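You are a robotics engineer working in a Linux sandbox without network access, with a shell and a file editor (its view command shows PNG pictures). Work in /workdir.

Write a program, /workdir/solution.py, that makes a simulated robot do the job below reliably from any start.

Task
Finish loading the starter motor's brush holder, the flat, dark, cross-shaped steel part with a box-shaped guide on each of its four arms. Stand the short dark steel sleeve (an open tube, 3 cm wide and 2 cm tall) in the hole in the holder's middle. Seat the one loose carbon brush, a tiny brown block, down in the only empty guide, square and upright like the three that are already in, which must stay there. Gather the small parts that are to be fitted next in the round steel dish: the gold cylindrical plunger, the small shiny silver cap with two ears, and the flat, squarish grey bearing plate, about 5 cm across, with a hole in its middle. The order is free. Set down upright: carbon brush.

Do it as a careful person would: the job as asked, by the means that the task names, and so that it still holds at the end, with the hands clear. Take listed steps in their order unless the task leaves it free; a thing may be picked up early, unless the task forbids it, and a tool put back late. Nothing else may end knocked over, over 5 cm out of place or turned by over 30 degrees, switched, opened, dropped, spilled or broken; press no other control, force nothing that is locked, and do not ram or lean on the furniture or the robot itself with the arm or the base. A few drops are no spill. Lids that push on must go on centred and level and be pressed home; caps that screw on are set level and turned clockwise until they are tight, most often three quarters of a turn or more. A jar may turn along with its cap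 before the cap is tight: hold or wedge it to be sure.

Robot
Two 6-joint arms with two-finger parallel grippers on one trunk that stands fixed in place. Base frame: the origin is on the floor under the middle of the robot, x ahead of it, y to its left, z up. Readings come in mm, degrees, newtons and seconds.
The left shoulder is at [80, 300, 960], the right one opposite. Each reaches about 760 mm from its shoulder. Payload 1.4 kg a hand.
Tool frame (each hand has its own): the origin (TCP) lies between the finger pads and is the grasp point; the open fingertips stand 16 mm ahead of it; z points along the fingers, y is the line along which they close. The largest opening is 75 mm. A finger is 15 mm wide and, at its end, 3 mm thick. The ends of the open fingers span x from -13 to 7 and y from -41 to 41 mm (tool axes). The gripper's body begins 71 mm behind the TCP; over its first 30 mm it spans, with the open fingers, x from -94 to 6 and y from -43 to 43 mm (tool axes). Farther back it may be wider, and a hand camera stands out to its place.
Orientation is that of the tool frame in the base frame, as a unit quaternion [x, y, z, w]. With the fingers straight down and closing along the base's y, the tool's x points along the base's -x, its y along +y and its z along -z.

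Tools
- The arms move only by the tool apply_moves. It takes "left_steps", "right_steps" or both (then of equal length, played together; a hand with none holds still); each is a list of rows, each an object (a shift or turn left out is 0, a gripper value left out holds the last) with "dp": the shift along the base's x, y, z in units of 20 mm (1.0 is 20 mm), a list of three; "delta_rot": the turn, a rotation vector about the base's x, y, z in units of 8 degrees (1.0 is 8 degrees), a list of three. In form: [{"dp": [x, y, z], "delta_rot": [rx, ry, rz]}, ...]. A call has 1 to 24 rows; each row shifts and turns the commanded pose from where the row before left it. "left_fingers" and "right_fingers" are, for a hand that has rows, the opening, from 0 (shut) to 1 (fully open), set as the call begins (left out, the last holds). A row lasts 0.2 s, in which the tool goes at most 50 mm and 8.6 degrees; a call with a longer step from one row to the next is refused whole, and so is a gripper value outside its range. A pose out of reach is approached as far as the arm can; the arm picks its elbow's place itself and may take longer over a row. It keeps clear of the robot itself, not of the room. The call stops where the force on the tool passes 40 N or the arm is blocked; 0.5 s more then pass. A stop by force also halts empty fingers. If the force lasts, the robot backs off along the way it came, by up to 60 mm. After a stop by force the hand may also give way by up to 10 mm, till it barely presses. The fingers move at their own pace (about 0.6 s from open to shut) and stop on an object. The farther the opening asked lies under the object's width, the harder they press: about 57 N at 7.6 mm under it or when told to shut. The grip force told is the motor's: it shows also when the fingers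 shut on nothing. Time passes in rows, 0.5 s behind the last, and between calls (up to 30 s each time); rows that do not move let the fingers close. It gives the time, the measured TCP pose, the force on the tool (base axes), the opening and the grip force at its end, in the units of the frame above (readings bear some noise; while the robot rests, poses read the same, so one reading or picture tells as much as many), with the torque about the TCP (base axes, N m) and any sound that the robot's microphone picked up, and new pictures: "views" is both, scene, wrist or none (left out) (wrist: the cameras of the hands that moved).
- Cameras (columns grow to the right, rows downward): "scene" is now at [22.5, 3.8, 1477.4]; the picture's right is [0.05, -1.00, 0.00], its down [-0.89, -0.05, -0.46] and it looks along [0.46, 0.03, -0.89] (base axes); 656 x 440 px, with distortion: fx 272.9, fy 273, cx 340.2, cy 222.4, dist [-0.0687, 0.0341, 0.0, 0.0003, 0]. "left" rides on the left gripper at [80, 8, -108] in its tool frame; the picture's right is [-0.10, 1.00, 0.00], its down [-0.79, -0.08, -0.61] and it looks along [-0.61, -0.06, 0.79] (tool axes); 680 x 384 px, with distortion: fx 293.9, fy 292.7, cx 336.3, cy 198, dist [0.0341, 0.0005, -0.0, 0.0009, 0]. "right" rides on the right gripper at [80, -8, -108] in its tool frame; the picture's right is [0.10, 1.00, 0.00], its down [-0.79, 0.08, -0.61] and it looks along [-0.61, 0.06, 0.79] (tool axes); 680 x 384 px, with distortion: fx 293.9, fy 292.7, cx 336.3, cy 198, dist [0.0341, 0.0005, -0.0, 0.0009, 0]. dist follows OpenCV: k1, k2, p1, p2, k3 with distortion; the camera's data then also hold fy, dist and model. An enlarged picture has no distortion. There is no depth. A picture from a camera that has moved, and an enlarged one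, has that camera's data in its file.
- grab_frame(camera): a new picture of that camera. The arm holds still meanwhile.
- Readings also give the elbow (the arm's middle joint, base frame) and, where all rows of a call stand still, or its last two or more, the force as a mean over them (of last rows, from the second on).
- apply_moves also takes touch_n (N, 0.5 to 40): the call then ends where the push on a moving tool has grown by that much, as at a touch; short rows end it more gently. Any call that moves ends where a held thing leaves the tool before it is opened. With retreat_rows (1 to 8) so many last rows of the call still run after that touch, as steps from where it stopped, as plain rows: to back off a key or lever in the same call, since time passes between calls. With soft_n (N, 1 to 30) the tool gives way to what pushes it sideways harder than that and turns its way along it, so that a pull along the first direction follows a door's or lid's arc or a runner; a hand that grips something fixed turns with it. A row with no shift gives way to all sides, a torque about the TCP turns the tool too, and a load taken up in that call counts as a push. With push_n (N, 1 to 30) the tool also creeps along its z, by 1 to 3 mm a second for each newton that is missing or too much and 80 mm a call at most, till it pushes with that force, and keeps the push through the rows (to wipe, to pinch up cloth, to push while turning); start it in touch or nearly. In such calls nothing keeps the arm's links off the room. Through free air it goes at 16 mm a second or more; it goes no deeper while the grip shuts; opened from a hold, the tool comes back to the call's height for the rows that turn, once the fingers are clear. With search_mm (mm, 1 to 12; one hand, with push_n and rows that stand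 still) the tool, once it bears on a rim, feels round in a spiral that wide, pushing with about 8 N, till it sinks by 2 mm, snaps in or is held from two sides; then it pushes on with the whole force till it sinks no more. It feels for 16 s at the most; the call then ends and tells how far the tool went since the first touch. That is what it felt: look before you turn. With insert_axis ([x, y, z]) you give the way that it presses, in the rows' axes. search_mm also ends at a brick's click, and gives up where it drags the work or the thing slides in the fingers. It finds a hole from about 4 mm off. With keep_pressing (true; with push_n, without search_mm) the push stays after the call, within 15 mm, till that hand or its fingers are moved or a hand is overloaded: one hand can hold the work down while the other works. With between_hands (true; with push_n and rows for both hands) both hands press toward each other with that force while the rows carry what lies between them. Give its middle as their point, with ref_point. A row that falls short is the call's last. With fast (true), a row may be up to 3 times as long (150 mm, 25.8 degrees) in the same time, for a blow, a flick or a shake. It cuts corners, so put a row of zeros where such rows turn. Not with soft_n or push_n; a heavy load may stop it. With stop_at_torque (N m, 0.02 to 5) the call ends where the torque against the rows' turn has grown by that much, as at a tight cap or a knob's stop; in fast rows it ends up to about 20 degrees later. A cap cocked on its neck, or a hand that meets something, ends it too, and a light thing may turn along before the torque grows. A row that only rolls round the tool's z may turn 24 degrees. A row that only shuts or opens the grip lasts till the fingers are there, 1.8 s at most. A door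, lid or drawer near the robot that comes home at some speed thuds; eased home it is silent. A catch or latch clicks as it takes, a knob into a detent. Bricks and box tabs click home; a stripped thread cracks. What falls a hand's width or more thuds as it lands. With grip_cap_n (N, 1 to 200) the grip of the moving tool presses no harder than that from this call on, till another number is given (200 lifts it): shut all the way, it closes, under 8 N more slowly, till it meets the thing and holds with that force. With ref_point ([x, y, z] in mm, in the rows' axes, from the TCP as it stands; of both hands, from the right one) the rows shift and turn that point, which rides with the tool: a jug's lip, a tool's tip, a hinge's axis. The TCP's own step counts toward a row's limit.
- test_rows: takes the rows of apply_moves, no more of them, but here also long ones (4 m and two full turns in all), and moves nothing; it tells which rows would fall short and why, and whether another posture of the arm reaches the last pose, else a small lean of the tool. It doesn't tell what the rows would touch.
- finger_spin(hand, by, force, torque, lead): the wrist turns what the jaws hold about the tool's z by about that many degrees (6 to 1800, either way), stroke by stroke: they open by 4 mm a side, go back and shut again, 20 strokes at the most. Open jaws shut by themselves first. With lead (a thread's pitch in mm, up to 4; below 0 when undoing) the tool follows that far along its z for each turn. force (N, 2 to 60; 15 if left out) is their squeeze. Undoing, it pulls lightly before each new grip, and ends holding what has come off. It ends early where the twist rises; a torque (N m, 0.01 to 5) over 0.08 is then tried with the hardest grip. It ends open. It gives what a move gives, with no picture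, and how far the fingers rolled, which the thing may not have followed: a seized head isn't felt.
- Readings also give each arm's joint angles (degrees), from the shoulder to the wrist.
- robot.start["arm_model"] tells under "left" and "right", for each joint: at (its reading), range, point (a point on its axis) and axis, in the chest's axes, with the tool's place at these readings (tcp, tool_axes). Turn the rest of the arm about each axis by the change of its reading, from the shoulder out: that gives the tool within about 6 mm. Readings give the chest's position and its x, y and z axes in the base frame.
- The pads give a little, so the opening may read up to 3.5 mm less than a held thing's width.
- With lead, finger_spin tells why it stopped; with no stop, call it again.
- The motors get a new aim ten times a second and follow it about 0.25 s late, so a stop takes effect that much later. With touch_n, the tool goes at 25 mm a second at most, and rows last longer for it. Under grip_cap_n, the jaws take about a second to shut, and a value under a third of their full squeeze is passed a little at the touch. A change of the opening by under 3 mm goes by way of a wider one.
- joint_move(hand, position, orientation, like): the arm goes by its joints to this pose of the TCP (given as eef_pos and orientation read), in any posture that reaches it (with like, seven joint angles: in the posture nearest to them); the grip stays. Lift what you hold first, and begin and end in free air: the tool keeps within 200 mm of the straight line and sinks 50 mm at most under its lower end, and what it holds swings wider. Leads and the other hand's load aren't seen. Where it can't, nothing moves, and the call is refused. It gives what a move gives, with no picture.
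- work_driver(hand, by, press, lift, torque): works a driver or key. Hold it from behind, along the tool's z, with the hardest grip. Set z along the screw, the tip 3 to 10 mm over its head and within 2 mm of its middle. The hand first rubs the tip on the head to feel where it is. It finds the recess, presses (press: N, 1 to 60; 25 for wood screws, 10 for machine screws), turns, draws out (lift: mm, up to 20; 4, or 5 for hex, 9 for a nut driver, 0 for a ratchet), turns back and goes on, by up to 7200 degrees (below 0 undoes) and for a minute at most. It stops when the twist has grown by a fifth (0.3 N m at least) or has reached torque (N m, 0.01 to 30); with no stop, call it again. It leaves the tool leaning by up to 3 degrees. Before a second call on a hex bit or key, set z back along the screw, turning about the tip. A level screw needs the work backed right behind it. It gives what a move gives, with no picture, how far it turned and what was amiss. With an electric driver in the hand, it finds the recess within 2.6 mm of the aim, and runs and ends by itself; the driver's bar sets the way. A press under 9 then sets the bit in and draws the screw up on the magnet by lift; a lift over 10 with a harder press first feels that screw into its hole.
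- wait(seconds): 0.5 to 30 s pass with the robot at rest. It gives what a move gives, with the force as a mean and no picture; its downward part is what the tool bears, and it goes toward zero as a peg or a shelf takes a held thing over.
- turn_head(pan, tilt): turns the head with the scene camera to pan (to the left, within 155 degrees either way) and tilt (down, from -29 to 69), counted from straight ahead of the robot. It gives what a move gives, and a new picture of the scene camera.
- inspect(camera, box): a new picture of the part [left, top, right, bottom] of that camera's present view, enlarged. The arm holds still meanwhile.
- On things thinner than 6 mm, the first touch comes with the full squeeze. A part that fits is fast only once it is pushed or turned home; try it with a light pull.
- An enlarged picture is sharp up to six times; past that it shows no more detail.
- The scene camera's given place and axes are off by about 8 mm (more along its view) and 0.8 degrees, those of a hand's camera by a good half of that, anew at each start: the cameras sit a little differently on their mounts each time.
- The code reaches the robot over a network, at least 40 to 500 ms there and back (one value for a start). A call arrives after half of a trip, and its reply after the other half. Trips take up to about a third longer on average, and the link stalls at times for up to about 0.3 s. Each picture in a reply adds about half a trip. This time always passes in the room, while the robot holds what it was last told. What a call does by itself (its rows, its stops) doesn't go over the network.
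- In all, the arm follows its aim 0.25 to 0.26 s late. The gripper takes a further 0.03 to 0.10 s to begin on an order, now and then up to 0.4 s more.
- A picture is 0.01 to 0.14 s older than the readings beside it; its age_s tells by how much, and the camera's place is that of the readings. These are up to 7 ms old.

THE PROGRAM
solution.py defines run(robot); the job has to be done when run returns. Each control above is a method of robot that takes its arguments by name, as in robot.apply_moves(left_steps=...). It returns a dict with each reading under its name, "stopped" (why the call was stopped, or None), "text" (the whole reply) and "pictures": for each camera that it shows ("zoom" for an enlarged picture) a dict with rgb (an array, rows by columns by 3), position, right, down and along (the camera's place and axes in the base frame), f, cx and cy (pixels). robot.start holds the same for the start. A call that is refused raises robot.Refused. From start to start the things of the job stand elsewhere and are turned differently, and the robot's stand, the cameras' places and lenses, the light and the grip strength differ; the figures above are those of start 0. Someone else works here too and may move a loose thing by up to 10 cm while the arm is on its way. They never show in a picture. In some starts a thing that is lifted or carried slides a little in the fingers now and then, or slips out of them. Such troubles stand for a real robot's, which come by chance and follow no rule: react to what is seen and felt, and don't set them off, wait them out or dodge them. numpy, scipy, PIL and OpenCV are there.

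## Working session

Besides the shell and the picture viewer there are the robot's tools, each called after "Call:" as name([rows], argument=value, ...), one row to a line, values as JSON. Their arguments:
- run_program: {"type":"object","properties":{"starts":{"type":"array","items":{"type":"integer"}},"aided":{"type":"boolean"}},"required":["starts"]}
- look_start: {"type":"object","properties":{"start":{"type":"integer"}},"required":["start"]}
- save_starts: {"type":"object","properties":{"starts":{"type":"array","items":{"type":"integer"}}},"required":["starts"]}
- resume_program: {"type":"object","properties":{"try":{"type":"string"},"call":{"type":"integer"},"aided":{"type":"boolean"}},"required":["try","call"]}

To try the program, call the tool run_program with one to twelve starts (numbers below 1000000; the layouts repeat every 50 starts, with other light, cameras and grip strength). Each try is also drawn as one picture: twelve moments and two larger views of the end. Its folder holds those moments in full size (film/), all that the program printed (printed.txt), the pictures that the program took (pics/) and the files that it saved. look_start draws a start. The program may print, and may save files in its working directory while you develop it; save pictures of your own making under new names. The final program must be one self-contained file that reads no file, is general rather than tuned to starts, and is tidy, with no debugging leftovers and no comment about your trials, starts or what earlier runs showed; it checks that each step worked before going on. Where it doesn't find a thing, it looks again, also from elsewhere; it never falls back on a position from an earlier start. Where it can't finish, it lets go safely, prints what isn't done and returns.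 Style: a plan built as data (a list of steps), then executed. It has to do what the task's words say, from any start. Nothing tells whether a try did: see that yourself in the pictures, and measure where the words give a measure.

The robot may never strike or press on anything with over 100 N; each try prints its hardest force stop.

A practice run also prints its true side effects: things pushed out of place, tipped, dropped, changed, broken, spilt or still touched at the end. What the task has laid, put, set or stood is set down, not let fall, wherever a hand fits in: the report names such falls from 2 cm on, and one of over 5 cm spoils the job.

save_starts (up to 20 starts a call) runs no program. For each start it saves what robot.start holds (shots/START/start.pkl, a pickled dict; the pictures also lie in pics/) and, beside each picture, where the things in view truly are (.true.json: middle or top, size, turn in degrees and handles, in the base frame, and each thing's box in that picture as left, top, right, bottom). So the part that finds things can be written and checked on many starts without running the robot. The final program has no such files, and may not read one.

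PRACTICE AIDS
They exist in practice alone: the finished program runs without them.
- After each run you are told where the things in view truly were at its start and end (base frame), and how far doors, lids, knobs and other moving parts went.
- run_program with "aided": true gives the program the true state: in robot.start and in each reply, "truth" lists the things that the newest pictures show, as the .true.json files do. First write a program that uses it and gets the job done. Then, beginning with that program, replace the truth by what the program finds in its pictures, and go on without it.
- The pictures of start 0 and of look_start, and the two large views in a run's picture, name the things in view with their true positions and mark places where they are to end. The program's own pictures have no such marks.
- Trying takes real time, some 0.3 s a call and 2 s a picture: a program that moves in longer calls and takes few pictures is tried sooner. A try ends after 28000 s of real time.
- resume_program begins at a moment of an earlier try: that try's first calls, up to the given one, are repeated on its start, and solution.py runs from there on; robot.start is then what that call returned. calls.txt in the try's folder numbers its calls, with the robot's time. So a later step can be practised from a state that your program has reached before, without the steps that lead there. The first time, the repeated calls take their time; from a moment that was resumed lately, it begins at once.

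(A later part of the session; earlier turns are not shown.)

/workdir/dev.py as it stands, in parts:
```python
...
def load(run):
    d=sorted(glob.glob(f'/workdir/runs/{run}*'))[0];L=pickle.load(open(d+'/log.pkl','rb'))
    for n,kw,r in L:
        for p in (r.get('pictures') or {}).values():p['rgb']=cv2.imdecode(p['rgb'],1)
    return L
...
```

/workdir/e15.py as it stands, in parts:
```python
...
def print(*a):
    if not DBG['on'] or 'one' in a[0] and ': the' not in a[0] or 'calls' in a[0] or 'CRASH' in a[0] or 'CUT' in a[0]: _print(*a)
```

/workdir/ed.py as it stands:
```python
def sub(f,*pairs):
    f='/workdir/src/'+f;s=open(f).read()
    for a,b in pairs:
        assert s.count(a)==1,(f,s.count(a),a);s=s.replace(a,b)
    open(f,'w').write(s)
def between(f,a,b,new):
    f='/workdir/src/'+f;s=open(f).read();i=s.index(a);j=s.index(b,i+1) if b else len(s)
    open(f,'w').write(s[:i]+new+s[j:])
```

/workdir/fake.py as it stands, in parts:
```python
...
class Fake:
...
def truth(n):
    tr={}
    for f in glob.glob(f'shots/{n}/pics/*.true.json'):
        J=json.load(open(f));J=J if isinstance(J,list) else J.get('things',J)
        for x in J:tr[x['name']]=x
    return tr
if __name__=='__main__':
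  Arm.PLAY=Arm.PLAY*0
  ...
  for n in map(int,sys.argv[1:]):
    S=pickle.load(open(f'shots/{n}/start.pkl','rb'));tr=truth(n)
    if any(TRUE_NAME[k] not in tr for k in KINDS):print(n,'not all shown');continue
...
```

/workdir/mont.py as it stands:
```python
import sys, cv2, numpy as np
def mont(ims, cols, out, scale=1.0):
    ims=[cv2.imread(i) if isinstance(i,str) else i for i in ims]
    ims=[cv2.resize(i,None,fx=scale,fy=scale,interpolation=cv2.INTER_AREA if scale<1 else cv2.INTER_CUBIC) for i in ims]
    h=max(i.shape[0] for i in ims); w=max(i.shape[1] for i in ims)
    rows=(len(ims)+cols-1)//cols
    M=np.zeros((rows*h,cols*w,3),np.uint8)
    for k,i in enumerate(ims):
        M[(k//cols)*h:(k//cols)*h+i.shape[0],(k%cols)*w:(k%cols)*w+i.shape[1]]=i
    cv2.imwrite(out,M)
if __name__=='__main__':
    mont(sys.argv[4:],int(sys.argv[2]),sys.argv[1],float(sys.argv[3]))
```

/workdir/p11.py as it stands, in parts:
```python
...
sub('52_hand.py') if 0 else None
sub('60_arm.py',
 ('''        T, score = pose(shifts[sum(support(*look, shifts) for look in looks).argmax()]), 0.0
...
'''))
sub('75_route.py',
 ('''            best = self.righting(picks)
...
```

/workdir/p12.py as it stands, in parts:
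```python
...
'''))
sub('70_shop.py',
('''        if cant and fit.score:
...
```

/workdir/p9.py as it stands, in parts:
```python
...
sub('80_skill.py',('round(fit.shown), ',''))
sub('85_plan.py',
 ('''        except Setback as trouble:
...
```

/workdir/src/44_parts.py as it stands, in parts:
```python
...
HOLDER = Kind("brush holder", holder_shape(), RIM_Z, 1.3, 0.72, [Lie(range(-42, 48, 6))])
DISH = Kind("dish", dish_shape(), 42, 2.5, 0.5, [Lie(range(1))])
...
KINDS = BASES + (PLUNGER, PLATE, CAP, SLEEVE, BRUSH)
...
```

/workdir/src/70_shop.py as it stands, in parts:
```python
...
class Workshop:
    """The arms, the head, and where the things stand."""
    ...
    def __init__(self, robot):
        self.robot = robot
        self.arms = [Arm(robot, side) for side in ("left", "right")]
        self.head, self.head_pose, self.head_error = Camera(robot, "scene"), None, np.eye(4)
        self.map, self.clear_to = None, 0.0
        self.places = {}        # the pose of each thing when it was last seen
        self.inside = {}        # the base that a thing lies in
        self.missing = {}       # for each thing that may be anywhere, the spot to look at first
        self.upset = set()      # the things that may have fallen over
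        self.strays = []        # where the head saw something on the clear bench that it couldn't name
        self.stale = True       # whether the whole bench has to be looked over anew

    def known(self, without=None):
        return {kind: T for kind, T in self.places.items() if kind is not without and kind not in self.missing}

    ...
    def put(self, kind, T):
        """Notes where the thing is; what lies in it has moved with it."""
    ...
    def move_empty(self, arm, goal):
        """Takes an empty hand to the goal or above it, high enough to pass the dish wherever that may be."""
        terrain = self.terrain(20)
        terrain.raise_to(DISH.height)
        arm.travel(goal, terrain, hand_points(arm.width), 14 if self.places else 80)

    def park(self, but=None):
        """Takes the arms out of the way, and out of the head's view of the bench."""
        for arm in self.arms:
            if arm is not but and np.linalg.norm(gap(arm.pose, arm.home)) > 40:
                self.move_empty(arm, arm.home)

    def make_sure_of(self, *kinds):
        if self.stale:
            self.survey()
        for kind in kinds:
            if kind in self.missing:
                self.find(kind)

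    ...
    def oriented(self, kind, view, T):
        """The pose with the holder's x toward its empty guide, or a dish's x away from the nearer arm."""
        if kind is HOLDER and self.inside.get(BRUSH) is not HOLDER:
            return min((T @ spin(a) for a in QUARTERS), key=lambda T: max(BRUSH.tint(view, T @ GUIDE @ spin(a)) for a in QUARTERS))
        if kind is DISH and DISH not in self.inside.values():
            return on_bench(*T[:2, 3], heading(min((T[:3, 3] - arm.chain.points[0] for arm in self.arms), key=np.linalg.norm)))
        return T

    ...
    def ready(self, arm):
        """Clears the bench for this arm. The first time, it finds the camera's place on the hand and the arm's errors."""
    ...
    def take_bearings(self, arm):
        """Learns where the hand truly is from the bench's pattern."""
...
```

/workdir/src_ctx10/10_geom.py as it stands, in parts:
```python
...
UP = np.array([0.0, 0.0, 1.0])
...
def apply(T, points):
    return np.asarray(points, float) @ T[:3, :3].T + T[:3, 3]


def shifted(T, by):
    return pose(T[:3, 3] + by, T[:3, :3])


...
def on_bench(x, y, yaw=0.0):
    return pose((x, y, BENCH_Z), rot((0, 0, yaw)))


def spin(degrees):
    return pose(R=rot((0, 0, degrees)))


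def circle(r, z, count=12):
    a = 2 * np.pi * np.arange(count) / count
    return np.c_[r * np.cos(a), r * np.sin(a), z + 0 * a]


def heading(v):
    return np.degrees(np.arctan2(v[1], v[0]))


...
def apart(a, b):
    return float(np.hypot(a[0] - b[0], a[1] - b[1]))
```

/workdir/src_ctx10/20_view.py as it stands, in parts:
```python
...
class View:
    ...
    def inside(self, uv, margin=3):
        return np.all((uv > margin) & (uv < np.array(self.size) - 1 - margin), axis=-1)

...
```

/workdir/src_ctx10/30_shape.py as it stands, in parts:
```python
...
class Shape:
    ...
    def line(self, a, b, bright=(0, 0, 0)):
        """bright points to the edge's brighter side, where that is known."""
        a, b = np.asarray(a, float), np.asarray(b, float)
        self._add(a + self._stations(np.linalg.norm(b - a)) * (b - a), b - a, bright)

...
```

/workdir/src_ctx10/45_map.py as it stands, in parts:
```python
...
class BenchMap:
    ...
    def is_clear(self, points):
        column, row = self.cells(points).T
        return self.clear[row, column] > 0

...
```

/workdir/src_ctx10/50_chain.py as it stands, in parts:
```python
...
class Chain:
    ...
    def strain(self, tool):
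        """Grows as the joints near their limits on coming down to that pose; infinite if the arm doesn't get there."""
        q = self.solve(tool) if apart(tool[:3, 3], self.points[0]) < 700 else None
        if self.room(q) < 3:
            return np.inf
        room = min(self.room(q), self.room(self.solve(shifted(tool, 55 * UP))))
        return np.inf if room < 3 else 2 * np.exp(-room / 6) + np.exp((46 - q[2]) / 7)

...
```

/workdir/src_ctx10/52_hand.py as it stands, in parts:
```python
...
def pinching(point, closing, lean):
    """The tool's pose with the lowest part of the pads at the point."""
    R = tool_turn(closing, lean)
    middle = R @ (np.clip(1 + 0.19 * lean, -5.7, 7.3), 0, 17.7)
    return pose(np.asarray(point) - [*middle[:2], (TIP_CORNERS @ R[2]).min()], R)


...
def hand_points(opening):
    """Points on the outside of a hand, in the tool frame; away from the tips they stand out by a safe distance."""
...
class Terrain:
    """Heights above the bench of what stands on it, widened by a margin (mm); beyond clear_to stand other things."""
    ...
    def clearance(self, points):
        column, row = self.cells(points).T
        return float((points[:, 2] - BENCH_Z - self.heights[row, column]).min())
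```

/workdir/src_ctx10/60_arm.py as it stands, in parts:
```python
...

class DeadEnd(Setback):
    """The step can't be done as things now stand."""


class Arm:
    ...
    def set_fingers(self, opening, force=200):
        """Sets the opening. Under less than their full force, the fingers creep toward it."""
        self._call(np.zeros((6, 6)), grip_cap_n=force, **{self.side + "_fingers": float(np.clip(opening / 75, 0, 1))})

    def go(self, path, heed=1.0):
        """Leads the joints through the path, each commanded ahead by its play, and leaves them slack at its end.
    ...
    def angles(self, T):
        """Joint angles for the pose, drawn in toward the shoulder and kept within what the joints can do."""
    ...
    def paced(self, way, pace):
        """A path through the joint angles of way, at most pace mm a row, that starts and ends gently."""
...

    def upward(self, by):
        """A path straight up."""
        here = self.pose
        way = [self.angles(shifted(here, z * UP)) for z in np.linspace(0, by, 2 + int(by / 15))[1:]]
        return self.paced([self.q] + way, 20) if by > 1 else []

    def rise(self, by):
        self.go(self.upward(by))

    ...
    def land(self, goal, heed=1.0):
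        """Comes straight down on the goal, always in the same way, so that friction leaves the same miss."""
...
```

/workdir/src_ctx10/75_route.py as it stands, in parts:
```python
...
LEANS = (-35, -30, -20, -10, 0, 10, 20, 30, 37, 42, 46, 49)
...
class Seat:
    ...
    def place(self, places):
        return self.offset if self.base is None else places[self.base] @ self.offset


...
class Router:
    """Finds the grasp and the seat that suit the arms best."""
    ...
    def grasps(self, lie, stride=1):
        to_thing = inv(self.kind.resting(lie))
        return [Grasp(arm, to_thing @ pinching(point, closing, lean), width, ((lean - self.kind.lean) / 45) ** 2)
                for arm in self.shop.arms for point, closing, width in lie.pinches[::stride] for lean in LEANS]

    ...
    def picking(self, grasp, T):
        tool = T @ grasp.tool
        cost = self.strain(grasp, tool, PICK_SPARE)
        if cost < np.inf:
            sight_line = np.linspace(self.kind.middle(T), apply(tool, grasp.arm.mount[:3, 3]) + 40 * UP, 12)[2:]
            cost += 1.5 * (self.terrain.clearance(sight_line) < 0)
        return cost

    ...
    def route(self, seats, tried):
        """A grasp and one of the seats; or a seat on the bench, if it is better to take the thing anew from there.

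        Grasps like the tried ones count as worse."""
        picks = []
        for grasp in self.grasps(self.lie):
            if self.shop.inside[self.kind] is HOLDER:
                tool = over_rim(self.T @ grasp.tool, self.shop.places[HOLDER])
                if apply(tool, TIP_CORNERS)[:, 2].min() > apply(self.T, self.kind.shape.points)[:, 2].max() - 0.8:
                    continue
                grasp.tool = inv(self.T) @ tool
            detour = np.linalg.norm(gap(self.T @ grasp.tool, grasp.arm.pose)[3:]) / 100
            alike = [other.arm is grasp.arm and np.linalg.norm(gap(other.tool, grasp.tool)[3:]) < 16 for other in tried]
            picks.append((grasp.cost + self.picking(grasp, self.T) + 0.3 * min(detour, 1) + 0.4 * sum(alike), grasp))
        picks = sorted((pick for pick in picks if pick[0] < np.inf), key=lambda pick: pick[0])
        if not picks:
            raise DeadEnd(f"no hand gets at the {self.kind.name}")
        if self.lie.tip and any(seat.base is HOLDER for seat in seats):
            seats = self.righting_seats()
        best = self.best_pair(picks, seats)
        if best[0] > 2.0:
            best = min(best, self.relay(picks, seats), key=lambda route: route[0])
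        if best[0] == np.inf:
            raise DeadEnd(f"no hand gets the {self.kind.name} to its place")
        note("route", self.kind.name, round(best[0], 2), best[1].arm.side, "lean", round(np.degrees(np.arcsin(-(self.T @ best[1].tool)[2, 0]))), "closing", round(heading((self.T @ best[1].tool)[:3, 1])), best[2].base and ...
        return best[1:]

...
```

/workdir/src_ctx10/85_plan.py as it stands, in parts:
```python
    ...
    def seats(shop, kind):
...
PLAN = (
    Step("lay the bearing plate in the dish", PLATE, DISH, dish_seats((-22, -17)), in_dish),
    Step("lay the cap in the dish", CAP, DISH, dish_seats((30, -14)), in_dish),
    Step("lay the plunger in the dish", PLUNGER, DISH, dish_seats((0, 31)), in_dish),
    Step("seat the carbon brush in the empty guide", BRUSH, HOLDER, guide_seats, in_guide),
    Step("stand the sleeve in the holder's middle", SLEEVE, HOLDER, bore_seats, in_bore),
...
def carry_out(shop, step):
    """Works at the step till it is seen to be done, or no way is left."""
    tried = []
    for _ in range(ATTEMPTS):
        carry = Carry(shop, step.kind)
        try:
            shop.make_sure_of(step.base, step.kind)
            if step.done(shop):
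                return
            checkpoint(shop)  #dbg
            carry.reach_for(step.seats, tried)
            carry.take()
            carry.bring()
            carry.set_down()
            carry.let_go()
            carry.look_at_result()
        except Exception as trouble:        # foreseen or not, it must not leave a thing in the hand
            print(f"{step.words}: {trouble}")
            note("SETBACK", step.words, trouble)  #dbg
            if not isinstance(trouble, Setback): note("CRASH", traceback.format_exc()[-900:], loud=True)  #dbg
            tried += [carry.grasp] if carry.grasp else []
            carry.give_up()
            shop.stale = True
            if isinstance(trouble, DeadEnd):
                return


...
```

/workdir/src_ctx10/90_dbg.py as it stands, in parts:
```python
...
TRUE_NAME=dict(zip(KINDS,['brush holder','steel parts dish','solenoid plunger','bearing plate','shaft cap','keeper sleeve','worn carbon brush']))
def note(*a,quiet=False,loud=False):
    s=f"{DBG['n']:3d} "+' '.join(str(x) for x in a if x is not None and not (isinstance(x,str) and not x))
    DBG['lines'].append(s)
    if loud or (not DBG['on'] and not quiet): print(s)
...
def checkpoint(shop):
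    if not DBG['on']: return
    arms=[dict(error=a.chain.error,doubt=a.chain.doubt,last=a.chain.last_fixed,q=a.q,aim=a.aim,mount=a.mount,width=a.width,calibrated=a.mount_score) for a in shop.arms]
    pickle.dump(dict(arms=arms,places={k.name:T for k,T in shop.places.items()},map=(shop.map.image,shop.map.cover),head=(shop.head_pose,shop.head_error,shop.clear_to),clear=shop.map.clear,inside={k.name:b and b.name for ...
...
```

```bash
cd /workdir && cat src/50_chain.py src/20_view.py && cat > p13.py <<'EOF'
from ed import *
sub('60_arm.py',
('''class DeadEnd(Setback):
''','''class Cramped(Setback):
    """The hands have no room to pick a thing up or to set it down."""


class DeadEnd(Setback):
'''),
('''    def upward(self, by):
        """A path straight up."""
        here = self.pose
        way = [self.angles(shifted(here, z * UP)) for z in np.linspace(0, by, 2 + int(by / 15))[1:]]
        return self.paced([self.q] + way, 20) if by > 1 else []
''','''    def straight(self, by, pace):
        """A path that shifts the tool along a straight line."""
        here, shares = self.pose, np.linspace(0, 1, 2 + int(np.linalg.norm(by) / 15))[1:]
        return self.paced([self.q] + [self.angles(shifted(here, share * by)) for share in shares], pace)

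    def upward(self, by):
        return self.straight(by * UP, 20) if by > 1 else []
'''))
sub('75_route.py',
('raise DeadEnd(f"no hand gets at the','raise Cramped(f"no hand gets at the'),
('raise DeadEnd(f"no hand gets the','raise Cramped(f"no hand gets the'))
sub('70_shop.py',
('''        self.stale = True       # whether the whole bench has to be looked over anew
''','''        self.stale = True       # whether the whole bench has to be looked over anew
        self.pushed = 0 * UP    # how far the hands have pushed the dish
'''))
open('/workdir/src/82_room.py','w').write('''

# ---------------------------------------------------------------- making room

PUSH, PUSH_LIMIT = 34.0, 40.0       # mm by which the dish is pushed aside at a time, and from its place at most


def free_ways(shop, away_from):
    """The directions in which the dish may be pushed, those that lead straight away from a point first."""
    dish = shop.places[DISH][:3, 3]
    around = Terrain({kind: T for kind, T in shop.known(without=DISH).items() if shop.inside[kind] is not DISH}, 1000, 4)
    for way in sorted(circle(1, 0, 16), key=lambda way: way @ (away_from - dish)):
        swept = np.vstack([dish + by * way + circle(DISH.radius, 0, 48) for by in np.linspace(10, PUSH + 6, 4)])
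        swept = swept[np.linalg.norm(swept - dish, axis=1) > DISH.radius + 8]
        if np.linalg.norm(shop.pushed + PUSH * way) < PUSH_LIMIT and around.clearance(swept) >= 0 and shop.map.is_clear(swept).all():
            yield way


def pusher(shop, way):
    """The arm and its tool's pose, with the shut fingers 10 mm from the dish's rim, that suit a push that way best."""
    terrain, hand, best = shop.terrain(4), hand_points(2), (np.inf, None, None)
    for arm, closing, lean in product(shop.arms, range(0, 360, 30), LEANS):
        tool = pinching((DISH.height - 12) * UP, closing, lean)
        low = apply(tool, hand)
        low = low[low[:, 2] < DISH.height + 4]
        front = low[low @ way > (low @ way).max() - 1].mean(0) * (1, 1, 0)
        start = shifted(tool, shop.places[DISH][:3, 3] - (DISH.radius + 10) * way - front)
        cost = max(arm.chain.strain(shifted(start, by * way)) for by in (0, 10 + PUSH)) + front @ way / 10 + abs(lean) / 90
        if cost < best[0] and terrain.clearance(apply(start, hand)) > 2:
            best = cost, arm, start
    return best[1:]


def has_room(shop, kind, seats, shift):
    """Whether a hand could take the thing to one of its seats, were the dish shifted so."""
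    dish = shop.places[DISH]
    shop.places[DISH] = shifted(dish, shift)
    try:
        return bool(Router(shop, kind).route(seats(shop, kind), []))
    except Cramped:
        return False
    finally:
        shop.places[DISH] = dish


def make_room(shop, kind, base, seats):
    """Pushes the dish a little aside, if it stands in the way of the hands at the thing or at its base."""
    shop.make_sure_of(DISH)
    dish = shop.places[DISH]
    spots = [shop.places[other][:3, 3] for other in {kind, base} - {DISH} if shop.inside[other] is not DISH]
    for spot in sorted((p for p in spots if apart(p, dish[:3, 3]) < DISH.radius + 110), key=lambda p: apart(p, dish[:3, 3])):
        for way in free_ways(shop, spot):
            arm, start = pusher(shop, way)
            if arm is not None and way @ (dish[:3, 3] - spot) > 0 and has_room(shop, kind, seats, 0.8 * PUSH * way):
                note("push", arm.side, way, start[:3, 3], "lean", round(np.degrees(np.arcsin(-start[2, 0]))), "closing", round(heading(start[:3, 1])))  #dbg
                shop.ready(arm)
                arm.set_fingers(2)
                shop.move_empty(arm, shifted(start, 50 * UP))
                shop.take_bearings(arm)
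                arm.land(start)
                shop.pushed, shop.stale = shop.pushed + PUSH * way, True
                shop.put(DISH, shifted(dish, PUSH * way))
                for by in (10 + PUSH, -8):
                    arm.go(arm.straight(by * way, 5))
                arm.rise(50)
                return
    raise DeadEnd(f"no room can be made for the {kind.name}")
''')
sub('85_plan.py',
('''    tried = []
''','''    tried, cramped = [], False
'''),
('''            checkpoint(shop)  #dbg
''','''            checkpoint(shop)  #dbg
            if cramped:
                make_room(shop, step.kind, step.base, step.seats)
                cramped = False
                continue
'''),
('''            shop.stale = True
            if isinstance''','''            shop.stale, cramped = True, isinstance(trouble, Cramped)
            if isinstance'''))
EOF
python p13.py && cat dev.py build.py && cat e14.py
```

```text
# ---------------------------------------------------------------- an arm's geometry

class Chain:
    """An arm's six joints, and an estimate of how its true pose differs from the motors' readings."""
    JOINTS = [0, 1, 3, 4, 5, 6]
    LEAST_ELBOW = 18.0      # an arm near its full stretch follows its commands badly
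    FIRST_DOUBT = np.diag(np.array([1, 1, 1, 2.5, 2, 3.5, 12, 10, 4, 0.6, 0.6, 0.6]) ** 2)

    def __init__(self, start, side):
        model = start["arm_model"][side]
        chest = pose(start["chest position"], np.array(start["chest axes"]).T)
        self.at, self.limits, points, axes = (np.array(model[key], float)[self.JOINTS]
                                              for key in ("at", "range", "point", "axis"))
        self.limits[2, 0] = self.LEAST_ELBOW
        self.points, self.axes = apply(chest, points), unit(axes @ chest[:3, :3].T)
        self.tool = chest @ pose(model["tcp"], Rotation.from_matrix(np.array(model["tool_axes"]).T).as_matrix())
        square = np.r_[0, self.at[1:4], 90, 0]
        self.at, (self.tool, self.points, self.axes) = square, self.posed(square)
        self.wrist = self.points[5] + self.axes[5] * ((self.points[4] - self.points[5]) @ self.axes[5])
        self.wrist_frame = Rotation.from_matrix(self.axes[3:].T * (1, 1, -1)).as_matrix()
        # The errors: six joint offsets, a shift of the base and a turn of the hand about the TCP.
        self.error = np.zeros(12)
        self.doubt, self.last_fixed = self.FIRST_DOUBT, None

    def posed(self, q):
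        """The tool's pose, and each joint's point and axis, at the joint angles q."""
        T, points, axes = np.eye(4), np.zeros((6, 3)), np.zeros((6, 3))
        for k in range(6):
            points[k], axes[k] = apply(T, self.points[k]), T[:3, :3] @ self.axes[k]
            R = rot(self.axes[k] * (q[k] - self.at[k]))
            T = T @ pose(self.points[k] - R @ self.points[k], R)
        return T @ self.tool, points, axes

    def forward(self, q):
        return self.posed(q)[0]

    def inverse(self, T):
        """Joint angles for the pose, whatever their limits; None if it is out of reach."""
        move = T @ inv(self.tool)
        out = apply(move, self.wrist) - self.points[0]
        turn = heading(out) - heading(self.wrist - self.points[0])
        M = self.wrist_frame.T @ rot((0, 0, -turn)) @ move[:3, :3] @ self.wrist_frame
        pitch, swing, roll = np.arctan2(-M[1, 2], M[2, 2]), np.arcsin(M[0, 2]), np.arctan2(M[0, 1], M[0, 0])
        shoulder, elbow, fore, wrist = (np.vstack([self.points[1:4], self.wrist]) - self.points[0]) @ (1j, 0, 1)
        target = rot((0, 0, -turn)) @ out @ (1j, 0, 1)
        upper, lower, span = elbow - shoulder, fore - elbow, target - shoulder - (wrist - fore) * np.exp(1j * pitch)
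        cosine = (abs(span) ** 2 - abs(upper) ** 2 - abs(lower) ** 2) / (2 * abs(upper * lower))
        if abs(cosine) > 1:
            return None
        bend = np.arccos(cosine) - np.angle(lower / upper)
        lift = np.angle(span / (upper + lower * np.exp(1j * bend)))
        return self.at + np.r_[turn * np.sign(self.axes[0, 2]), np.degrees([lift, bend, pitch - lift - bend, swing, roll])]

    def true_pose(self, q):
        return shifted(self.forward(q + self.error[:6]), self.error[6:9]) @ pose(R=rot(self.error[9:]))

    def solve(self, T):
        """The readings at which the tool truly stands at T; None if it is out of reach."""
        q = self.inverse(shifted(T, -self.error[6:9]) @ pose(R=rot(-self.error[9:])))
        return None if q is None else q - self.error[:6]

    def room(self, q):
        """Degrees to the nearest joint limit."""
        return -90.0 if q is None else float(np.minimum(q - self.limits[:, 0], self.limits[:, 1] - q).min())

    def strain(self, tool):
        """Grows as the joints near their limits on coming down to that pose; infinite if the arm doesn't get there."""
        q = self.solve(tool) if apart(tool[:3, 3], self.points[0]) < 700 else None
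        if self.room(q) < 3:
            return np.inf
        room = min(self.room(q), self.room(self.solve(shifted(tool, 55 * UP))))
        return np.inf if room < 3 else 2 * np.exp(-room / 6) + np.exp((46 - q[2]) / 7)

    def spread(self, q):
        """The true pose's nudge per unit of each error, and the errors' covariance on coming to q."""
        T, points, axes = self.posed(q + self.error[:6])
        rates = np.vstack([np.radians(np.cross(axes, T[:3, 3] - points)).T, axes.T])
        moved = 0.0 if self.last_fixed is None else np.linalg.norm((q - self.last_fixed)[:5]) / 30
        drift = np.r_[np.full(6, 0.1), np.full(3, 0.4), np.full(3, 0.06)] ** 2 * (0.3 + moved)
        return np.c_[rates, np.eye(6, 3), np.vstack([np.zeros((3, 3)), T[:3, :3]])], self.doubt + np.diag(drift)

    def covariance(self, q, more_doubt):
        rates, doubt = self.spread(q)
        return rates @ (doubt + more_doubt) @ rates.T

    def learn(self, q, T, information):
        """Takes in that the tool truly stood at T, with that inverse covariance, at the readings q."""
        before = self.error.copy()
        for _ in range(3):
            rates, doubt = self.spread(q)
            gain = doubt @ rates.T @ np.linalg.solve(information @ rates @ doubt @ rates.T + np.eye(6), information)
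            self.error = before + gain @ (gap(T, self.true_pose(q)) + rates @ (self.error - before))
        self.doubt, self.last_fixed = doubt - gain @ rates @ doubt, q

# ---------------------------------------------------------------- pictures

class View:
    """An undistorted picture with its camera's pose T."""

    def __init__(self, picture):
        self.K = np.array([[picture["f"], 0, picture["cx"]],
                           [0, picture.get("fy", picture["f"]), picture["cy"]], [0, 0, 1.0]])
        self.rgb = np.ascontiguousarray(picture["rgb"])
        if picture.get("dist") is not None:
            self.rgb = cv2.undistort(self.rgb, self.K, np.asarray(picture["dist"], float))
        axes = np.array([picture["right"], picture["down"], picture["along"]]).T
        self.told = pose(picture["position"], Rotation.from_matrix(axes).as_matrix())
        self.T = self.told
        self.size = self.rgb.shape[1::-1]
        self.log = np.log(self.rgb.astype(np.float32) + 15)
        self.bench = np.median(self.log[::6, ::6], (0, 1))
        self._slopes = {}

    @property
    def eye(self):
        return self.T[:3, 3]

    def project(self, points):
        p = apply(inv(self.T), points) @ self.K.T
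        return p[..., :2] / np.maximum(p[..., 2:], 1e-6)

    def inside(self, uv, margin=3):
        return np.all((uv > margin) & (uv < np.array(self.size) - 1 - margin), axis=-1)

    def scale(self, point):
        """Pixels per mm at that point."""
        return self.K[0, 0] / max(apply(inv(self.T), point)[2], 20.0)

    def on_plane(self, uv, z):
        uv = np.asarray(uv, float)
        ray = np.concatenate([uv, np.ones_like(uv[..., :1])], -1) @ np.linalg.inv(self.K).T @ self.T[:3, :3].T
        return self.eye + ray * ((z - self.eye[2]) / np.minimum(ray[..., 2:], -1e-6))

    def plane_map(self, corner, z, mm):
        """Homography from a top view (rows along x, columns along y, mm per pixel) to this picture."""
        grid = np.array([[0, mm, corner[0]], [mm, 0, corner[1]], [0, 0, z], [0, 0, 1.0]])
        return self.K @ (inv(self.T) @ grid)[:3]

    def top_view(self, image, corner, shape, z=BENCH_Z, mm=1.0):
        return cv2.warpPerspective(image, self.plane_map(corner, z, mm), tuple(shape[::-1]),
                                   flags=cv2.INTER_LINEAR | cv2.WARP_INVERSE_MAP)

    def slopes(self, sigma):
        """Column and row derivatives of the log colours."""
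        if sigma not in self._slopes:
            soft = cv2.GaussianBlur(self.log, (0, 0), sigma)
            self._slopes[sigma] = [cv2.Scharr(soft, cv2.CV_32F, *d) / 32 for d in ((1, 0), (0, 1))]
        return self._slopes[sigma]

    def colour(self, points):
        """Mean log colour at those of the points that the picture shows."""
        uv = self.project(np.atleast_2d(points))
        uv = uv[self.inside(uv, 0)]
        return sample(self.log, uv[None])[0].mean(0) if len(uv) else np.full(3, np.nan)


def sample(image, uv):
    uv = uv.astype(np.float32)
    return cv2.remap(image, uv[..., 0], uv[..., 1], cv2.INTER_LINEAR, borderMode=cv2.BORDER_REPLICATE)


def disc(radius):
    return cv2.getStructuringElement(cv2.MORPH_ELLIPSE, (2 * radius + 1,) * 2)


class Camera:
    def __init__(self, robot, name):
        picture = robot.start["pictures"][name]
        self.robot, self.name, self.first = robot, name, View(picture)
        self.dist = np.asarray(picture["dist"], float)

    def frame(self):
        return View(self.robot.grab_frame(camera=self.name)["pictures"][self.name])

    def zoom(self, T, centre, span):
        """An enlarged picture of span mm round the centre, with the camera at T."""
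        K, size, local = self.first.K, np.array(self.first.size), apply(inv(T), centre)
        uv = cv2.projectPoints(local[None], np.zeros(3), np.zeros(3), K, self.dist)[0].ravel()
        half = size / 2 / np.clip(size[1] * local[2] / (K[0, 0] * span), 1.1, 6)
        uv = np.clip(uv, half, size - half)
        box = np.round(np.r_[uv - half, uv + half]).astype(int).tolist()
        return View(self.robot.inspect(camera=self.name, box=box)["pictures"]["zoom"])
import glob,pickle,os
for _f in sorted(glob.glob('/workdir/src/*.py')): exec(compile(open(_f).read(),_f,'exec'))
from mont import mont
np.set_printoptions(precision=2,suppress=True,linewidth=200,floatmode='fixed',sign=' ')
def draw(view,items,z=2,crop=None,gain=1.4):
    im=cv2.resize(cv2.convertScaleAbs(view.rgb[...,::-1],alpha=gain),None,fx=z,fy=z,interpolation=cv2.INTER_CUBIC);allp=[]
    for it,col in zip(items,[(0,255,0),(0,255,255),(255,255,0),(255,0,255),(0,0,255),(255,128,0)]*3):
        P=it[0].seen(it[1],view.eye,it[2] if len(it)>2 else ())[0]
        if not len(P):continue
        uv=(view.project(P)+.5)*z-.5;allp.append(uv)
        for u,v in uv:
            if abs(u)<1e4 and abs(v)<1e4: cv2.circle(im,(int(u*16),int(v*16)),12,col,-1,cv2.LINE_AA,4)
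    if crop:
        c=np.vstack(allp);c=(c.min(0)+c.max(0))/2
        im=cv2.getRectSubPix(im,crop,(float(c[0]),float(c[1])))
    return im
def load(run):
    d=sorted(glob.glob(f'/workdir/runs/{run}*'))[0];L=pickle.load(open(d+'/log.pkl','rb'))
    for n,kw,r in L:
        for p in (r.get('pictures') or {}).values():p['rgb']=cv2.imdecode(p['rgb'],1)
    return L
def looks(run,tag=None,L=None):
    """yields n,tag,view,fitT,others(T list),truth for the close-ups of a run"""
    d=sorted(glob.glob(f'/workdir/runs/{run}*'))[0];L=L or pickle.load(open(d+'/log.pkl','rb'));tr={};at=[];w=[];W={}
    for n,kw,r in L:
        for t in r.get('truth') or []: tr[t['name']]=t
        W.update({k:v for k,v in r.items() if k.endswith('gripper_width')})
        at.append(dict(tr));w.append(W.get(kw.get('camera','')+'_gripper_width'))
    for n,tg,VT,T,oth in pickle.load(open(d+'/views.pkl','rb')):
        if tag and tg!=tag: continue
        p=dict(L[n][2]['pictures']['zoom']);p['rgb']=cv2.imdecode(p['rgb'],1);v=View(p);v.T=VT;v.width=w[n]
        yield n,tg,v,T,oth,at[n]
import glob,sys
final='final' in sys.argv
out=''
for f in sorted(glob.glob('/workdir/src/*.py')):
    if final and 'dbg' in f: continue
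    out+=''.join(l for l in open(f) if not (final and '#dbg' in l)).rstrip('\n')+'\n\n'
out=out.rstrip('\n')+'\n'
if final: out=out.replace('import time\n','')
for a in sys.argv[1:]:
    if a.endswith('.py'): out+='\n'+open(a).read()
compile(out,'solution.py','exec');open('/workdir/solution.py','w').write(out);print(out.count('\n'),'lines')
# recovery tests: each part is let slip once in its carry; in TIP runs brush and sleeve are laid on their sides
import random
_bring=Carry.bring;DONE=set();DBG['cap']=800
def bring(c):
    S=c.shop.robot.start;rnd=random.Random(int(abs(S['left_eef_pos'][0]*977+S['right_eef_pos'][1]*131))+len(DONE));arm=c.arm
    tip=int(abs(S['left_eef_pos'][0]*10))%2
    if c.kind in DONE or (tip and c.kind not in (BRUSH,SLEEVE)): return _bring(c)
    DONE.add(c.kind)
    if tip:
        T=arm.pose@c.hold;lean=np.degrees(np.arcsin(-arm.pose[2,0]))
        opts=[turned(arm.pose,T[:3,3],s*a*arm.pose[:3,1]) for a in (85,75,65) for s in (1,-1)]
        opts=[o for o in opts if arm.chain.room(arm.chain.solve(o))>2 and abs(o[2,0])<.85 and o[2,2]<0]
        if opts:
            arm.rise(40);arm.go(arm.paced([arm.q,arm.angles(shifted(opts[0],40*UP)),arm.angles(shifted(opts[0],3*UP))],15))
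        arm.set_fingers(c.grasp.width+3,20)
    else:
        call=arm._call;cut=rnd.uniform(.1,1)
        def slip(steps,**o):
            k=max(1,int(len(steps)*cut))
            if len(steps)<8: return call(steps,**o)
            call(steps[:k]);call(list(steps[k:k+2])+[np.zeros(6)]*4,**{arm.side+'_fingers':(c.grasp.width+1.0)/75});arm.aim=arm.q
            raise Setback('slip')
        arm._call=slip
        try:_bring(c)
        except Setback: pass
        del arm._call
    arm.rest();arm.set_fingers(c.grasp.width-SQUEEZE);t=DBG['truth'][TRUE_NAME[c.kind]]
    note('SABOTAGE',c.kind.name,t['centre'],'tilt',t.get('tilt'))
    raise Setback('*')
Carry.bring=bring
_print=print
def print(*a):
    if not DBG['on'] or 'one' in a[0] and ': the' not in a[0] or 'calls' in a[0] or 'CRASH' in a[0] or 'CUT' in a[0]: _print(*a)
```

```bash
cd /workdir && cat > t59.py <<'EOF'
# offline: things close to the dish / holder -> does a route exist, does pushing the dish help
from fake import *
import dev,sys,collections
from multiprocessing import Pool
Arm.PLAY=Arm.PLAY*0
Workshop.take_bearings=lambda *a:None;Workshop.sight=lambda *a:True;Workshop.survey=lambda s:None
dev.note=lambda *a,**k:None
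def one(seed):
    rng=np.random.default_rng(seed);n=int(rng.integers(30));S=pickle.load(open(f'shots/{n}/start.pkl','rb'));tr=truth(n)
    if any(TRUE_NAME[k] not in tr for k in KINDS):return None
    R=Fake(S);shop=Workshop(R);shop.map=type("M",(),dict(is_clear=lambda s,p:p[:,0]<shop.clear_to+25))();shop.park()
    for a in shop.arms:a.mount_score=1
    for k in KINDS:x=tr[TRUE_NAME[k]];T=on_bench(*x['centre'][:2],x.get('yaw',0));shop.put(k,shop.oriented(k,None,T) if k is DISH else T)
    i=int(rng.integers(5));step=PLAN[i];k=step.kind
    for s in PLAN[:min(i,3)]:
        seat=min(s.seats(shop,s.kind),key=lambda s:s.cost);shop.put(s.kind,seat.place(shop.places))
    B={'d':DISH,'h':HOLDER}[sys.argv[1]];r=66 if B is DISH else 37
    for _ in range(1000):
        a=rng.uniform(0,360);T=on_bench(*apply(shop.places[B]@spin(a),(rng.uniform(r,r+70),0,0))[:2],rng.uniform(0,360))
        g=np.linalg.norm(apply(T,k.bulk)[:,:2]-shop.places[B][:2,3],axis=1).min()-r
        if 3<g<30 and T[0,3]<660 and Terrain({o:P for o,P in shop.known(without=k).items() if o is not B},1000,6).clearance(apply(T,k.bulk))>=0:break
    shop.put(k,T);shop.stale=False;t=time.time()
    try:Router(shop,k).route(step.seats(shop,k),[]);return k.name,'free',''
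    except Cramped as e:
        try:
            make_room(shop,k,step.base,step.seats);Router(shop,k).route(step.seats(shop,k),[]);return k.name,'pushed',''
        except Setback as e2:return k.name,'FAIL',f'{seed} {e} gap {g:.0f} thing {T[:2,3].round()} yaw {heading(T[:3,0]):.0f} base {shop.places[B][:2,3]} {time.time()-t:.0f}s'
if __name__=='__main__':
    with Pool(os.cpu_count()) as p:res=[r for r in p.map(one,range(int(sys.argv[2]))) if r]
    for k,v in sorted(collections.Counter(r[:2] for r in res).items()):print(k,v)
    for r in res:
        if r[2]:print(r[0],r[2])
EOF
nproc; time OMP_NUM_THREADS=1 timeout 550 python t59.py d 200
```

```text
2
('bearing plate', 'FAIL') 6
('bearing plate', 'free') 15
('bearing plate', 'pushed') 6
('cap', 'free') 21
('cap', 'pushed') 7
('carbon brush', 'FAIL') 7
('carbon brush', 'free') 6
('carbon brush', 'pushed') 25
('plunger', 'FAIL') 6
('plunger', 'free') 17
('plunger', 'pushed') 12
('sleeve', 'free') 29
('sleeve', 'pushed') 13
plunger 16 no hand gets at the plunger gap 14 thing [ 610.00  121.00] yaw 56 base [ 520.00   50.00] 2s
carbon brush 21 no hand gets at the carbon brush gap 6 thing [ 617.00  114.00] yaw -17 base [ 570.00   50.00] 1s
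carbon brush 40 no hand gets at the carbon brush gap 4 thing [ 583.00   92.00] yaw 133 base [ 520.00   50.00] 2s
bearing plate 44 no hand gets at the bearing plate gap 6 thing [ 600.00  190.00] yaw -11 base [ 570.00  100.00] 1s
carbon brush 52 no hand gets at the carbon brush gap 12 thing [ 650.00   78.00] yaw -19 base [ 570.00  100.00] 1s
bearing plate 65 no hand gets at the bearing plate gap 15 thing [577.00 -85.00] yaw 100 base [ 514.00    2.00] 2s
carbon brush 92 no hand gets at the carbon brush gap 18 thing [ 659.00  167.00] yaw 120 base [ 570.00  150.00] 1s
bearing plate 111 no hand gets at the bearing plate gap 7 thing [ 606.00  104.00] yaw -123 base [ 520.00   50.00] 1s
bearing plate 112 no hand gets at the bearing plate gap 6 thing [614.00  -8.00] yaw -62 base [ 514.00    2.00] 2s
bearing plate 113 no hand gets at the bearing plate gap 29 thing [634.00 -21.00] yaw 75 base [ 620.00  100.00] 1s
carbon brush 123 no hand gets at the carbon brush gap 8 thing [ 567.00  168.00] yaw 66 base [ 486.00  165.00] 2s
plunger 135 no hand gets at the plunger gap 16 thing [607.00 -15.00] yaw 93 base [ 520.00   50.00] 2s
plunger 139 no hand gets at the plunger gap 25 thing [ 621.00  266.00] yaw -87 base [ 570.00  150.00] 2s
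carbon brush 140 no hand gets at the carbon brush gap 5 thing [ 612.00  166.00] yaw -7 base [ 570.00  100.00] 1s
carbon brush 144 no hand gets at the carbon brush gap 13 thing [ 657.00   43.00] yaw 33 base [ 570.00   50.00] 1s
bearing plate 149 no hand gets at the bearing plate gap 10 thing [628.00 -35.00] yaw 100 base [ 570.00   50.00] 1s
plunger 169 no hand gets at the plunger gap 12 thing [ 551.00    9.00] yaw 37 base [ 611.00  106.00] 1s
plunger 190 no hand gets at the plunger gap 27 thing [ 648.00  154.00] yaw -136 base [ 570.00   50.00] 3s
plunger 193 no hand gets at the plunger gap 15 thing [ 611.00  208.00] yaw 47 base [ 570.00  100.00] 2s
real	4m34.694s
user	6m27.655s
sys	0m1.573s
```

```bash
cd /workdir && cat > p14.py <<'EOF'
from ed import *
between('82_room.py','def pusher(','def has_room','''def pusher(shop, way):
    """The arm and its tool's pose that suit a push that way best, with the shut fingers outside or inside the dish's rim."""
    terrain, hand, best = shop.terrain(4), hand_points(2), (np.inf, None, None)
    for arm, closing, lean, rim in product(shop.arms, range(0, 360, 30), LEANS, (-DISH.radius, DISH.radius - 2)):
        tool = pinching((DISH.height - 12) * UP, closing, lean)
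        low = apply(tool, hand)
        low = low[low[:, 2] < DISH.height + 4]
        front = low[low @ way > (low @ way).max() - 1].mean(0) * (1, 1, 0)
        start = shifted(tool, shop.places[DISH][:3, 3] + (rim - RIM_GAP) * way - front)
        cost = max(arm.chain.strain(shifted(start, by * way)) for by in (0, RIM_GAP + PUSH)) + front @ way / 10 + abs(lean) / 90
        if cost < best[0] and terrain.clearance(apply(start, hand)) > 2:
            best = cost, arm, start
    return best[1:]


''')
sub('82_room.py',
('''and from its place at most
''','''and from its place at most
RIM_GAP = 16.0                      # mm from its rim at which the fingers come down
'''),
('for by in (10 + PUSH, -8):','for by in (RIM_GAP + PUSH, -8):'))
EOF
python p14.py && sed -i 's/p.map(one,range(int(sys.argv\[2\])))/p.map(one,range(int(sys.argv[2])) if len(sys.argv)==3 else map(int,sys.argv[2:]))/' t59.py && time OMP_NUM_THREADS=1 timeout 550 python t59.py d 16 21 40 44 52 65 92 111 112 113 123 135 139 140 144 149 169 190 193
```

```text
('bearing plate', 'FAIL') 6
('carbon brush', 'FAIL') 7
('plunger', 'FAIL') 6
plunger 16 no hand gets at the plunger gap 14 thing [ 610.00  121.00] yaw 56 base [ 520.00   50.00] 3s
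carbon brush 21 no hand gets at the carbon brush gap 6 thing [ 617.00  114.00] yaw -17 base [ 570.00   50.00] 2s
carbon brush 40 no hand gets at the carbon brush gap 4 thing [ 583.00   92.00] yaw 133 base [ 520.00   50.00] 2s
bearing plate 44 no hand gets at the bearing plate gap 6 thing [ 600.00  190.00] yaw -11 base [ 570.00  100.00] 3s
carbon brush 52 no hand gets at the carbon brush gap 12 thing [ 650.00   78.00] yaw -19 base [ 570.00  100.00] 3s
bearing plate 65 no hand gets at the bearing plate gap 15 thing [577.00 -85.00] yaw 100 base [ 514.00    2.00] 3s
carbon brush 92 no hand gets at the carbon brush gap 18 thing [ 659.00  167.00] yaw 120 base [ 570.00  150.00] 3s
bearing plate 111 no hand gets at the bearing plate gap 7 thing [ 606.00  104.00] yaw -123 base [ 520.00   50.00] 2s
bearing plate 112 no hand gets at the bearing plate gap 6 thing [614.00  -8.00] yaw -62 base [ 514.00    2.00] 3s
bearing plate 113 no hand gets at the bearing plate gap 29 thing [634.00 -21.00] yaw 75 base [ 620.00  100.00] 2s
carbon brush 123 no hand gets at the carbon brush gap 8 thing [ 567.00  168.00] yaw 66 base [ 486.00  165.00] 3s
plunger 135 no hand gets at the plunger gap 16 thing [607.00 -15.00] yaw 93 base [ 520.00   50.00] 4s
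plunger 139 no hand gets at the plunger gap 25 thing [ 621.00  266.00] yaw -87 base [ 570.00  150.00] 4s
carbon brush 140 no hand gets at the carbon brush gap 5 thing [ 612.00  166.00] yaw -7 base [ 570.00  100.00] 3s
carbon brush 144 no hand gets at the carbon brush gap 13 thing [ 657.00   43.00] yaw 33 base [ 570.00   50.00] 2s
bearing plate 149 no hand gets at the bearing plate gap 10 thing [628.00 -35.00] yaw 100 base [ 570.00   50.00] 3s
plunger 169 no hand gets at the plunger gap 12 thing [ 551.00    9.00] yaw 37 base [ 611.00  106.00] 3s
plunger 190 no hand gets at the plunger gap 27 thing [ 648.00  154.00] yaw -136 base [ 570.00   50.00] 3s
plunger 193 no hand gets at the plunger gap 15 thing [ 611.00  208.00] yaw 47 base [ 570.00  100.00] 6s
real	0m32.639s
user	0m57.164s
sys	0m0.367s
```

```bash
cd /workdir && python - <<'EOF'
s=open('t59.py').read()
s=s.replace("except Setback as e2:return k.name,'FAIL',f'{seed}","""except Setback as e2:
            D=shop.places[DISH][:3,3];W=[w for w in free_ways(shop,T[:3,3]) if w@(D-T[:3,3])>0]
            e=str([(round(heading(w)),int(pusher(shop,w)[0] is not None),*[int(has_room(shop,k,step.seats,b*w)) for b in(34,45)]) for w in W[:4]])+' nodish '+str(bool(Router(shop,k).grasps and any(Router.picking(RR,g_,T)<np.inf for RR in [nodish(shop,k)] for g_ in RR.grasps(RR.lie))))
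            return k.name,'FAIL',f'{seed}""")
s=s.replace("def one(","""def nodish(shop,k):
    r=Router(shop,k);r.terrain=Terrain({o:P for o,P in shop.known(without=k).items() if o is not DISH and shop.inside[o] is not DISH},shop.clear_to,4);return r
def one(""")
open('t60.py','w').write(s)
EOF
time OMP_NUM_THREADS=1 timeout 550 python t60.py d 16 21 40 44 52 65 92 111 112 113 123 135 139 140 144 149 169 190 193
```

```text
('bearing plate', 'FAIL') 6
('carbon brush', 'FAIL') 7
('plunger', 'FAIL') 6
plunger 16 [(-113, 1, 0, 0), (-90, 1, 0, 0), (-67, 1, 0, 0), (135, 1, 0, 0)] nodish False gap 14 thing [ 610.00  121.00] yaw 56 base [ 520.00   50.00] 5s
carbon brush 21 [(-158, 1, 0, 0), (180, 1, 0, 0), (-67, 1, 0, 1), (158, 1, 0, 0)] nodish True gap 6 thing [ 617.00  114.00] yaw -17 base [ 570.00   50.00] 5s
carbon brush 40 [(-113, 1, 1, 1), (-90, 1, 0, 1), (135, 1, 0, 0), (-67, 1, 0, 0)] nodish True gap 4 thing [ 583.00   92.00] yaw 133 base [ 520.00   50.00] 9s
bearing plate 44 [(-113, 1, 1, 1), (-90, 1, 1, 1), (-135, 1, 0, 1), (-67, 1, 1, 1)] nodish True gap 6 thing [ 600.00  190.00] yaw -11 base [ 570.00  100.00] 5s
carbon brush 52 [(158, 1, 1, 1), (180, 1, 0, 1), (135, 1, 0, 1), (-158, 1, 0, 0)] nodish True gap 12 thing [ 650.00   78.00] yaw -19 base [ 570.00  100.00] 14s
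bearing plate 65 [(135, 1, 1, 1), (112, 1, 1, 1), (158, 1, 1, 1), (90, 1, 1, 1)] nodish True gap 15 thing [577.00 -85.00] yaw 100 base [ 514.00    2.00] 20s
carbon brush 92 [(180, 1, 0, 0), (-158, 1, 0, 0), (158, 1, 0, 0), (-135, 1, 0, 1)] nodish True gap 18 thing [ 659.00  167.00] yaw 120 base [ 570.00  150.00] 6s
bearing plate 111 [(-135, 1, 0, 0), (-113, 1, 0, 0), (-90, 1, 0, 0), (-67, 1, 0, 0)] nodish True gap 7 thing [ 606.00  104.00] yaw -123 base [ 520.00   50.00] 3s
bearing plate 112 [(180, 1, 0, 0), (158, 1, 0, 0), (-158, 1, 0, 0), (135, 1, 0, 1)] nodish True gap 6 thing [614.00  -8.00] yaw -62 base [ 514.00    2.00] 7s
bearing plate 113 [(90, 1, 1, 1), (68, 1, 1, 1), (45, 1, 0, 0), (23, 1, 0, 0)] nodish True gap 29 thing [634.00 -21.00] yaw 75 base [ 620.00  100.00] 20s
carbon brush 123 [(180, 1, 0, 0), (-158, 1, 0, 0), (158, 1, 0, 0), (-135, 1, 0, 0)] nodish True gap 8 thing [ 567.00  168.00] yaw 66 base [ 486.00  165.00] 4s
plunger 135 [(135, 1, 0, 0), (158, 1, 0, 0), (112, 1, 0, 0), (180, 1, 0, 0)] nodish False gap 16 thing [607.00 -15.00] yaw 93 base [ 520.00   50.00] 6s
plunger 139 [(-113, 1, 0, 0), (-135, 1, 0, 0), (-90, 1, 0, 0), (-158, 1, 0, 0)] nodish False gap 25 thing [ 621.00  266.00] yaw -87 base [ 570.00  150.00] 7s
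carbon brush 140 [(-113, 1, 0, 1), (-135, 1, 0, 1), (-90, 1, 0, 1), (-158, 1, 0, 0)] nodish True gap 5 thing [ 612.00  166.00] yaw -7 base [ 570.00  100.00] 10s
carbon brush 144 [(180, 1, 0, 0), (158, 1, 0, 0), (-158, 1, 0, 0), (135, 1, 0, 0)] nodish False gap 13 thing [ 657.00   43.00] yaw 33 base [ 570.00   50.00] 4s
bearing plate 149 [(135, 1, 0, 1), (112, 1, 0, 1), (158, 1, 0, 1), (90, 1, 0, 1)] nodish True gap 10 thing [628.00 -35.00] yaw 100 base [ 570.00   50.00] 15s
plunger 169 [(68, 1, 0, 0), (45, 1, 0, 0), (90, 1, 0, 0), (23, 1, 0, 0)] nodish False gap 12 thing [ 551.00    9.00] yaw 37 base [ 611.00  106.00] 4s
plunger 190 [(-158, 1, 0, 0), (180, 1, 0, 0), (-67, 1, 0, 0), (158, 1, 0, 0)] nodish False gap 27 thing [ 648.00  154.00] yaw -136 base [ 570.00   50.00] 5s
plunger 193 [(-113, 1, 0, 0), (-90, 1, 0, 0), (-135, 1, 0, 0), (-67, 1, 0, 0)] nodish True gap 15 thing [ 611.00  208.00] yaw 47 base [ 570.00  100.00] 11s
real	1m25.074s
user	2m40.439s
sys	0m0.182s
```

```bash
cd /workdir && cat t19.py; ls runs | awk -F_ '{print $1}' | uniq -c | tr '\n' ' '; cat > t61.py <<'EOF'
# moves by 'someone' in all logged runs
import pickle,glob,numpy as np,sys
seen=set()
for d in sorted(glob.glob('runs/0[12][0-9]_start*')):
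    try:L=pickle.load(open(d+'/log.pkl','rb'))
    except Exception:continue
    last={};ee={}
    for i,(n,kw,r) in enumerate(L):
        for h in('left','right'):
            if h+'_eef_pos' in r:ee[h]=np.array(r[h+'_eef_pos'])
        cur={t['name']:t for t in r.get('truth') or [] if 'centre' in t}
        for k,t in cur.items():
            if k in last:
                a,b=np.array(last[k]['centre']),np.array(t['centre'])
                if np.hypot(*(a-b)[:2])>25 and abs(a[2]-b[2])<2 and last[k]['foot_top_z'][0]<802 and (d.split('start')[1],k) not in seen and i-last[k]['i']<3:
                    seen.add((d.split('start')[1],k));print(d[5:],i,k,a[:2],b[:2],round(np.hypot(*(a-b)[:2])),'yaw',last[k].get('yaw'),t.get('yaw'))
            last[k]=dict(t,i=i)
EOF
timeout 500 python t61.py
```

```text
import pickle,sys,numpy as np
for d in sys.argv[1:]:
    L=pickle.load(open(f'runs/{d}/log.pkl','rb'));last={};out=[];tcp={}
    for i,(n,kw,r) in enumerate(L):
        for h in('left','right'):
            if h+'_eef_pos' in r: tcp[h]=np.array(r[h+'_eef_pos']);clock=r['clock']
        for t in r.get('truth') or []:
            if 'centre' not in t or t['name']=='carbon brush' or 'bore' in t['name'] or 'guide' in t['name'] or t['name']=='dish':continue
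            c=np.array(t['centre']);p=last.get(t['name'])
            if p is not None and np.linalg.norm(c-p[0])>12 and abs(c[2]-p[0][2])<1.5 and min(np.linalg.norm(c-v) for v in tcp.values())>30:
                out.append(f"{p[1]}-{i}@{clock:.0f}s {t['name']} {np.linalg.norm(c-p[0]):.0f}mm yaw{t.get('yaw',0)-p[2]:.0f} d={min(np.linalg.norm(p[0]-v) for v in tcp.values()):.0f};")
            last[t['name']]=c,i,t.get('yaw',0)
    print(d[4:],*out[:6])
      1 003       1 004       1 005       2 006       3 007       2 008       3 009       1 010       1 011       1 012       4 013      12 014       2 015       2 016       6 017       8 018       6 019       6 020       1 021       1 022       6 023      10 024       7 025       6 026      12 027       6 028      10 029 011_start0 74 shaft cap [589. -84.] [616. -93.] 28 yaw 42.0 -30.0Traceback (most recent call last):
  File "/workdir/t61.py", line 15, in <module>
    if np.hypot(*(a-b)[:2])>25 and abs(a[2]-b[2])<2 and last[k]['foot_top_z'][0]<802 and (d.split('start')[1],k) not in seen and i-last[k]['i']<3:
                                                        ~~~~~~~^^^^^^^^^^^^^^
KeyError: 'foot_top_z'
```

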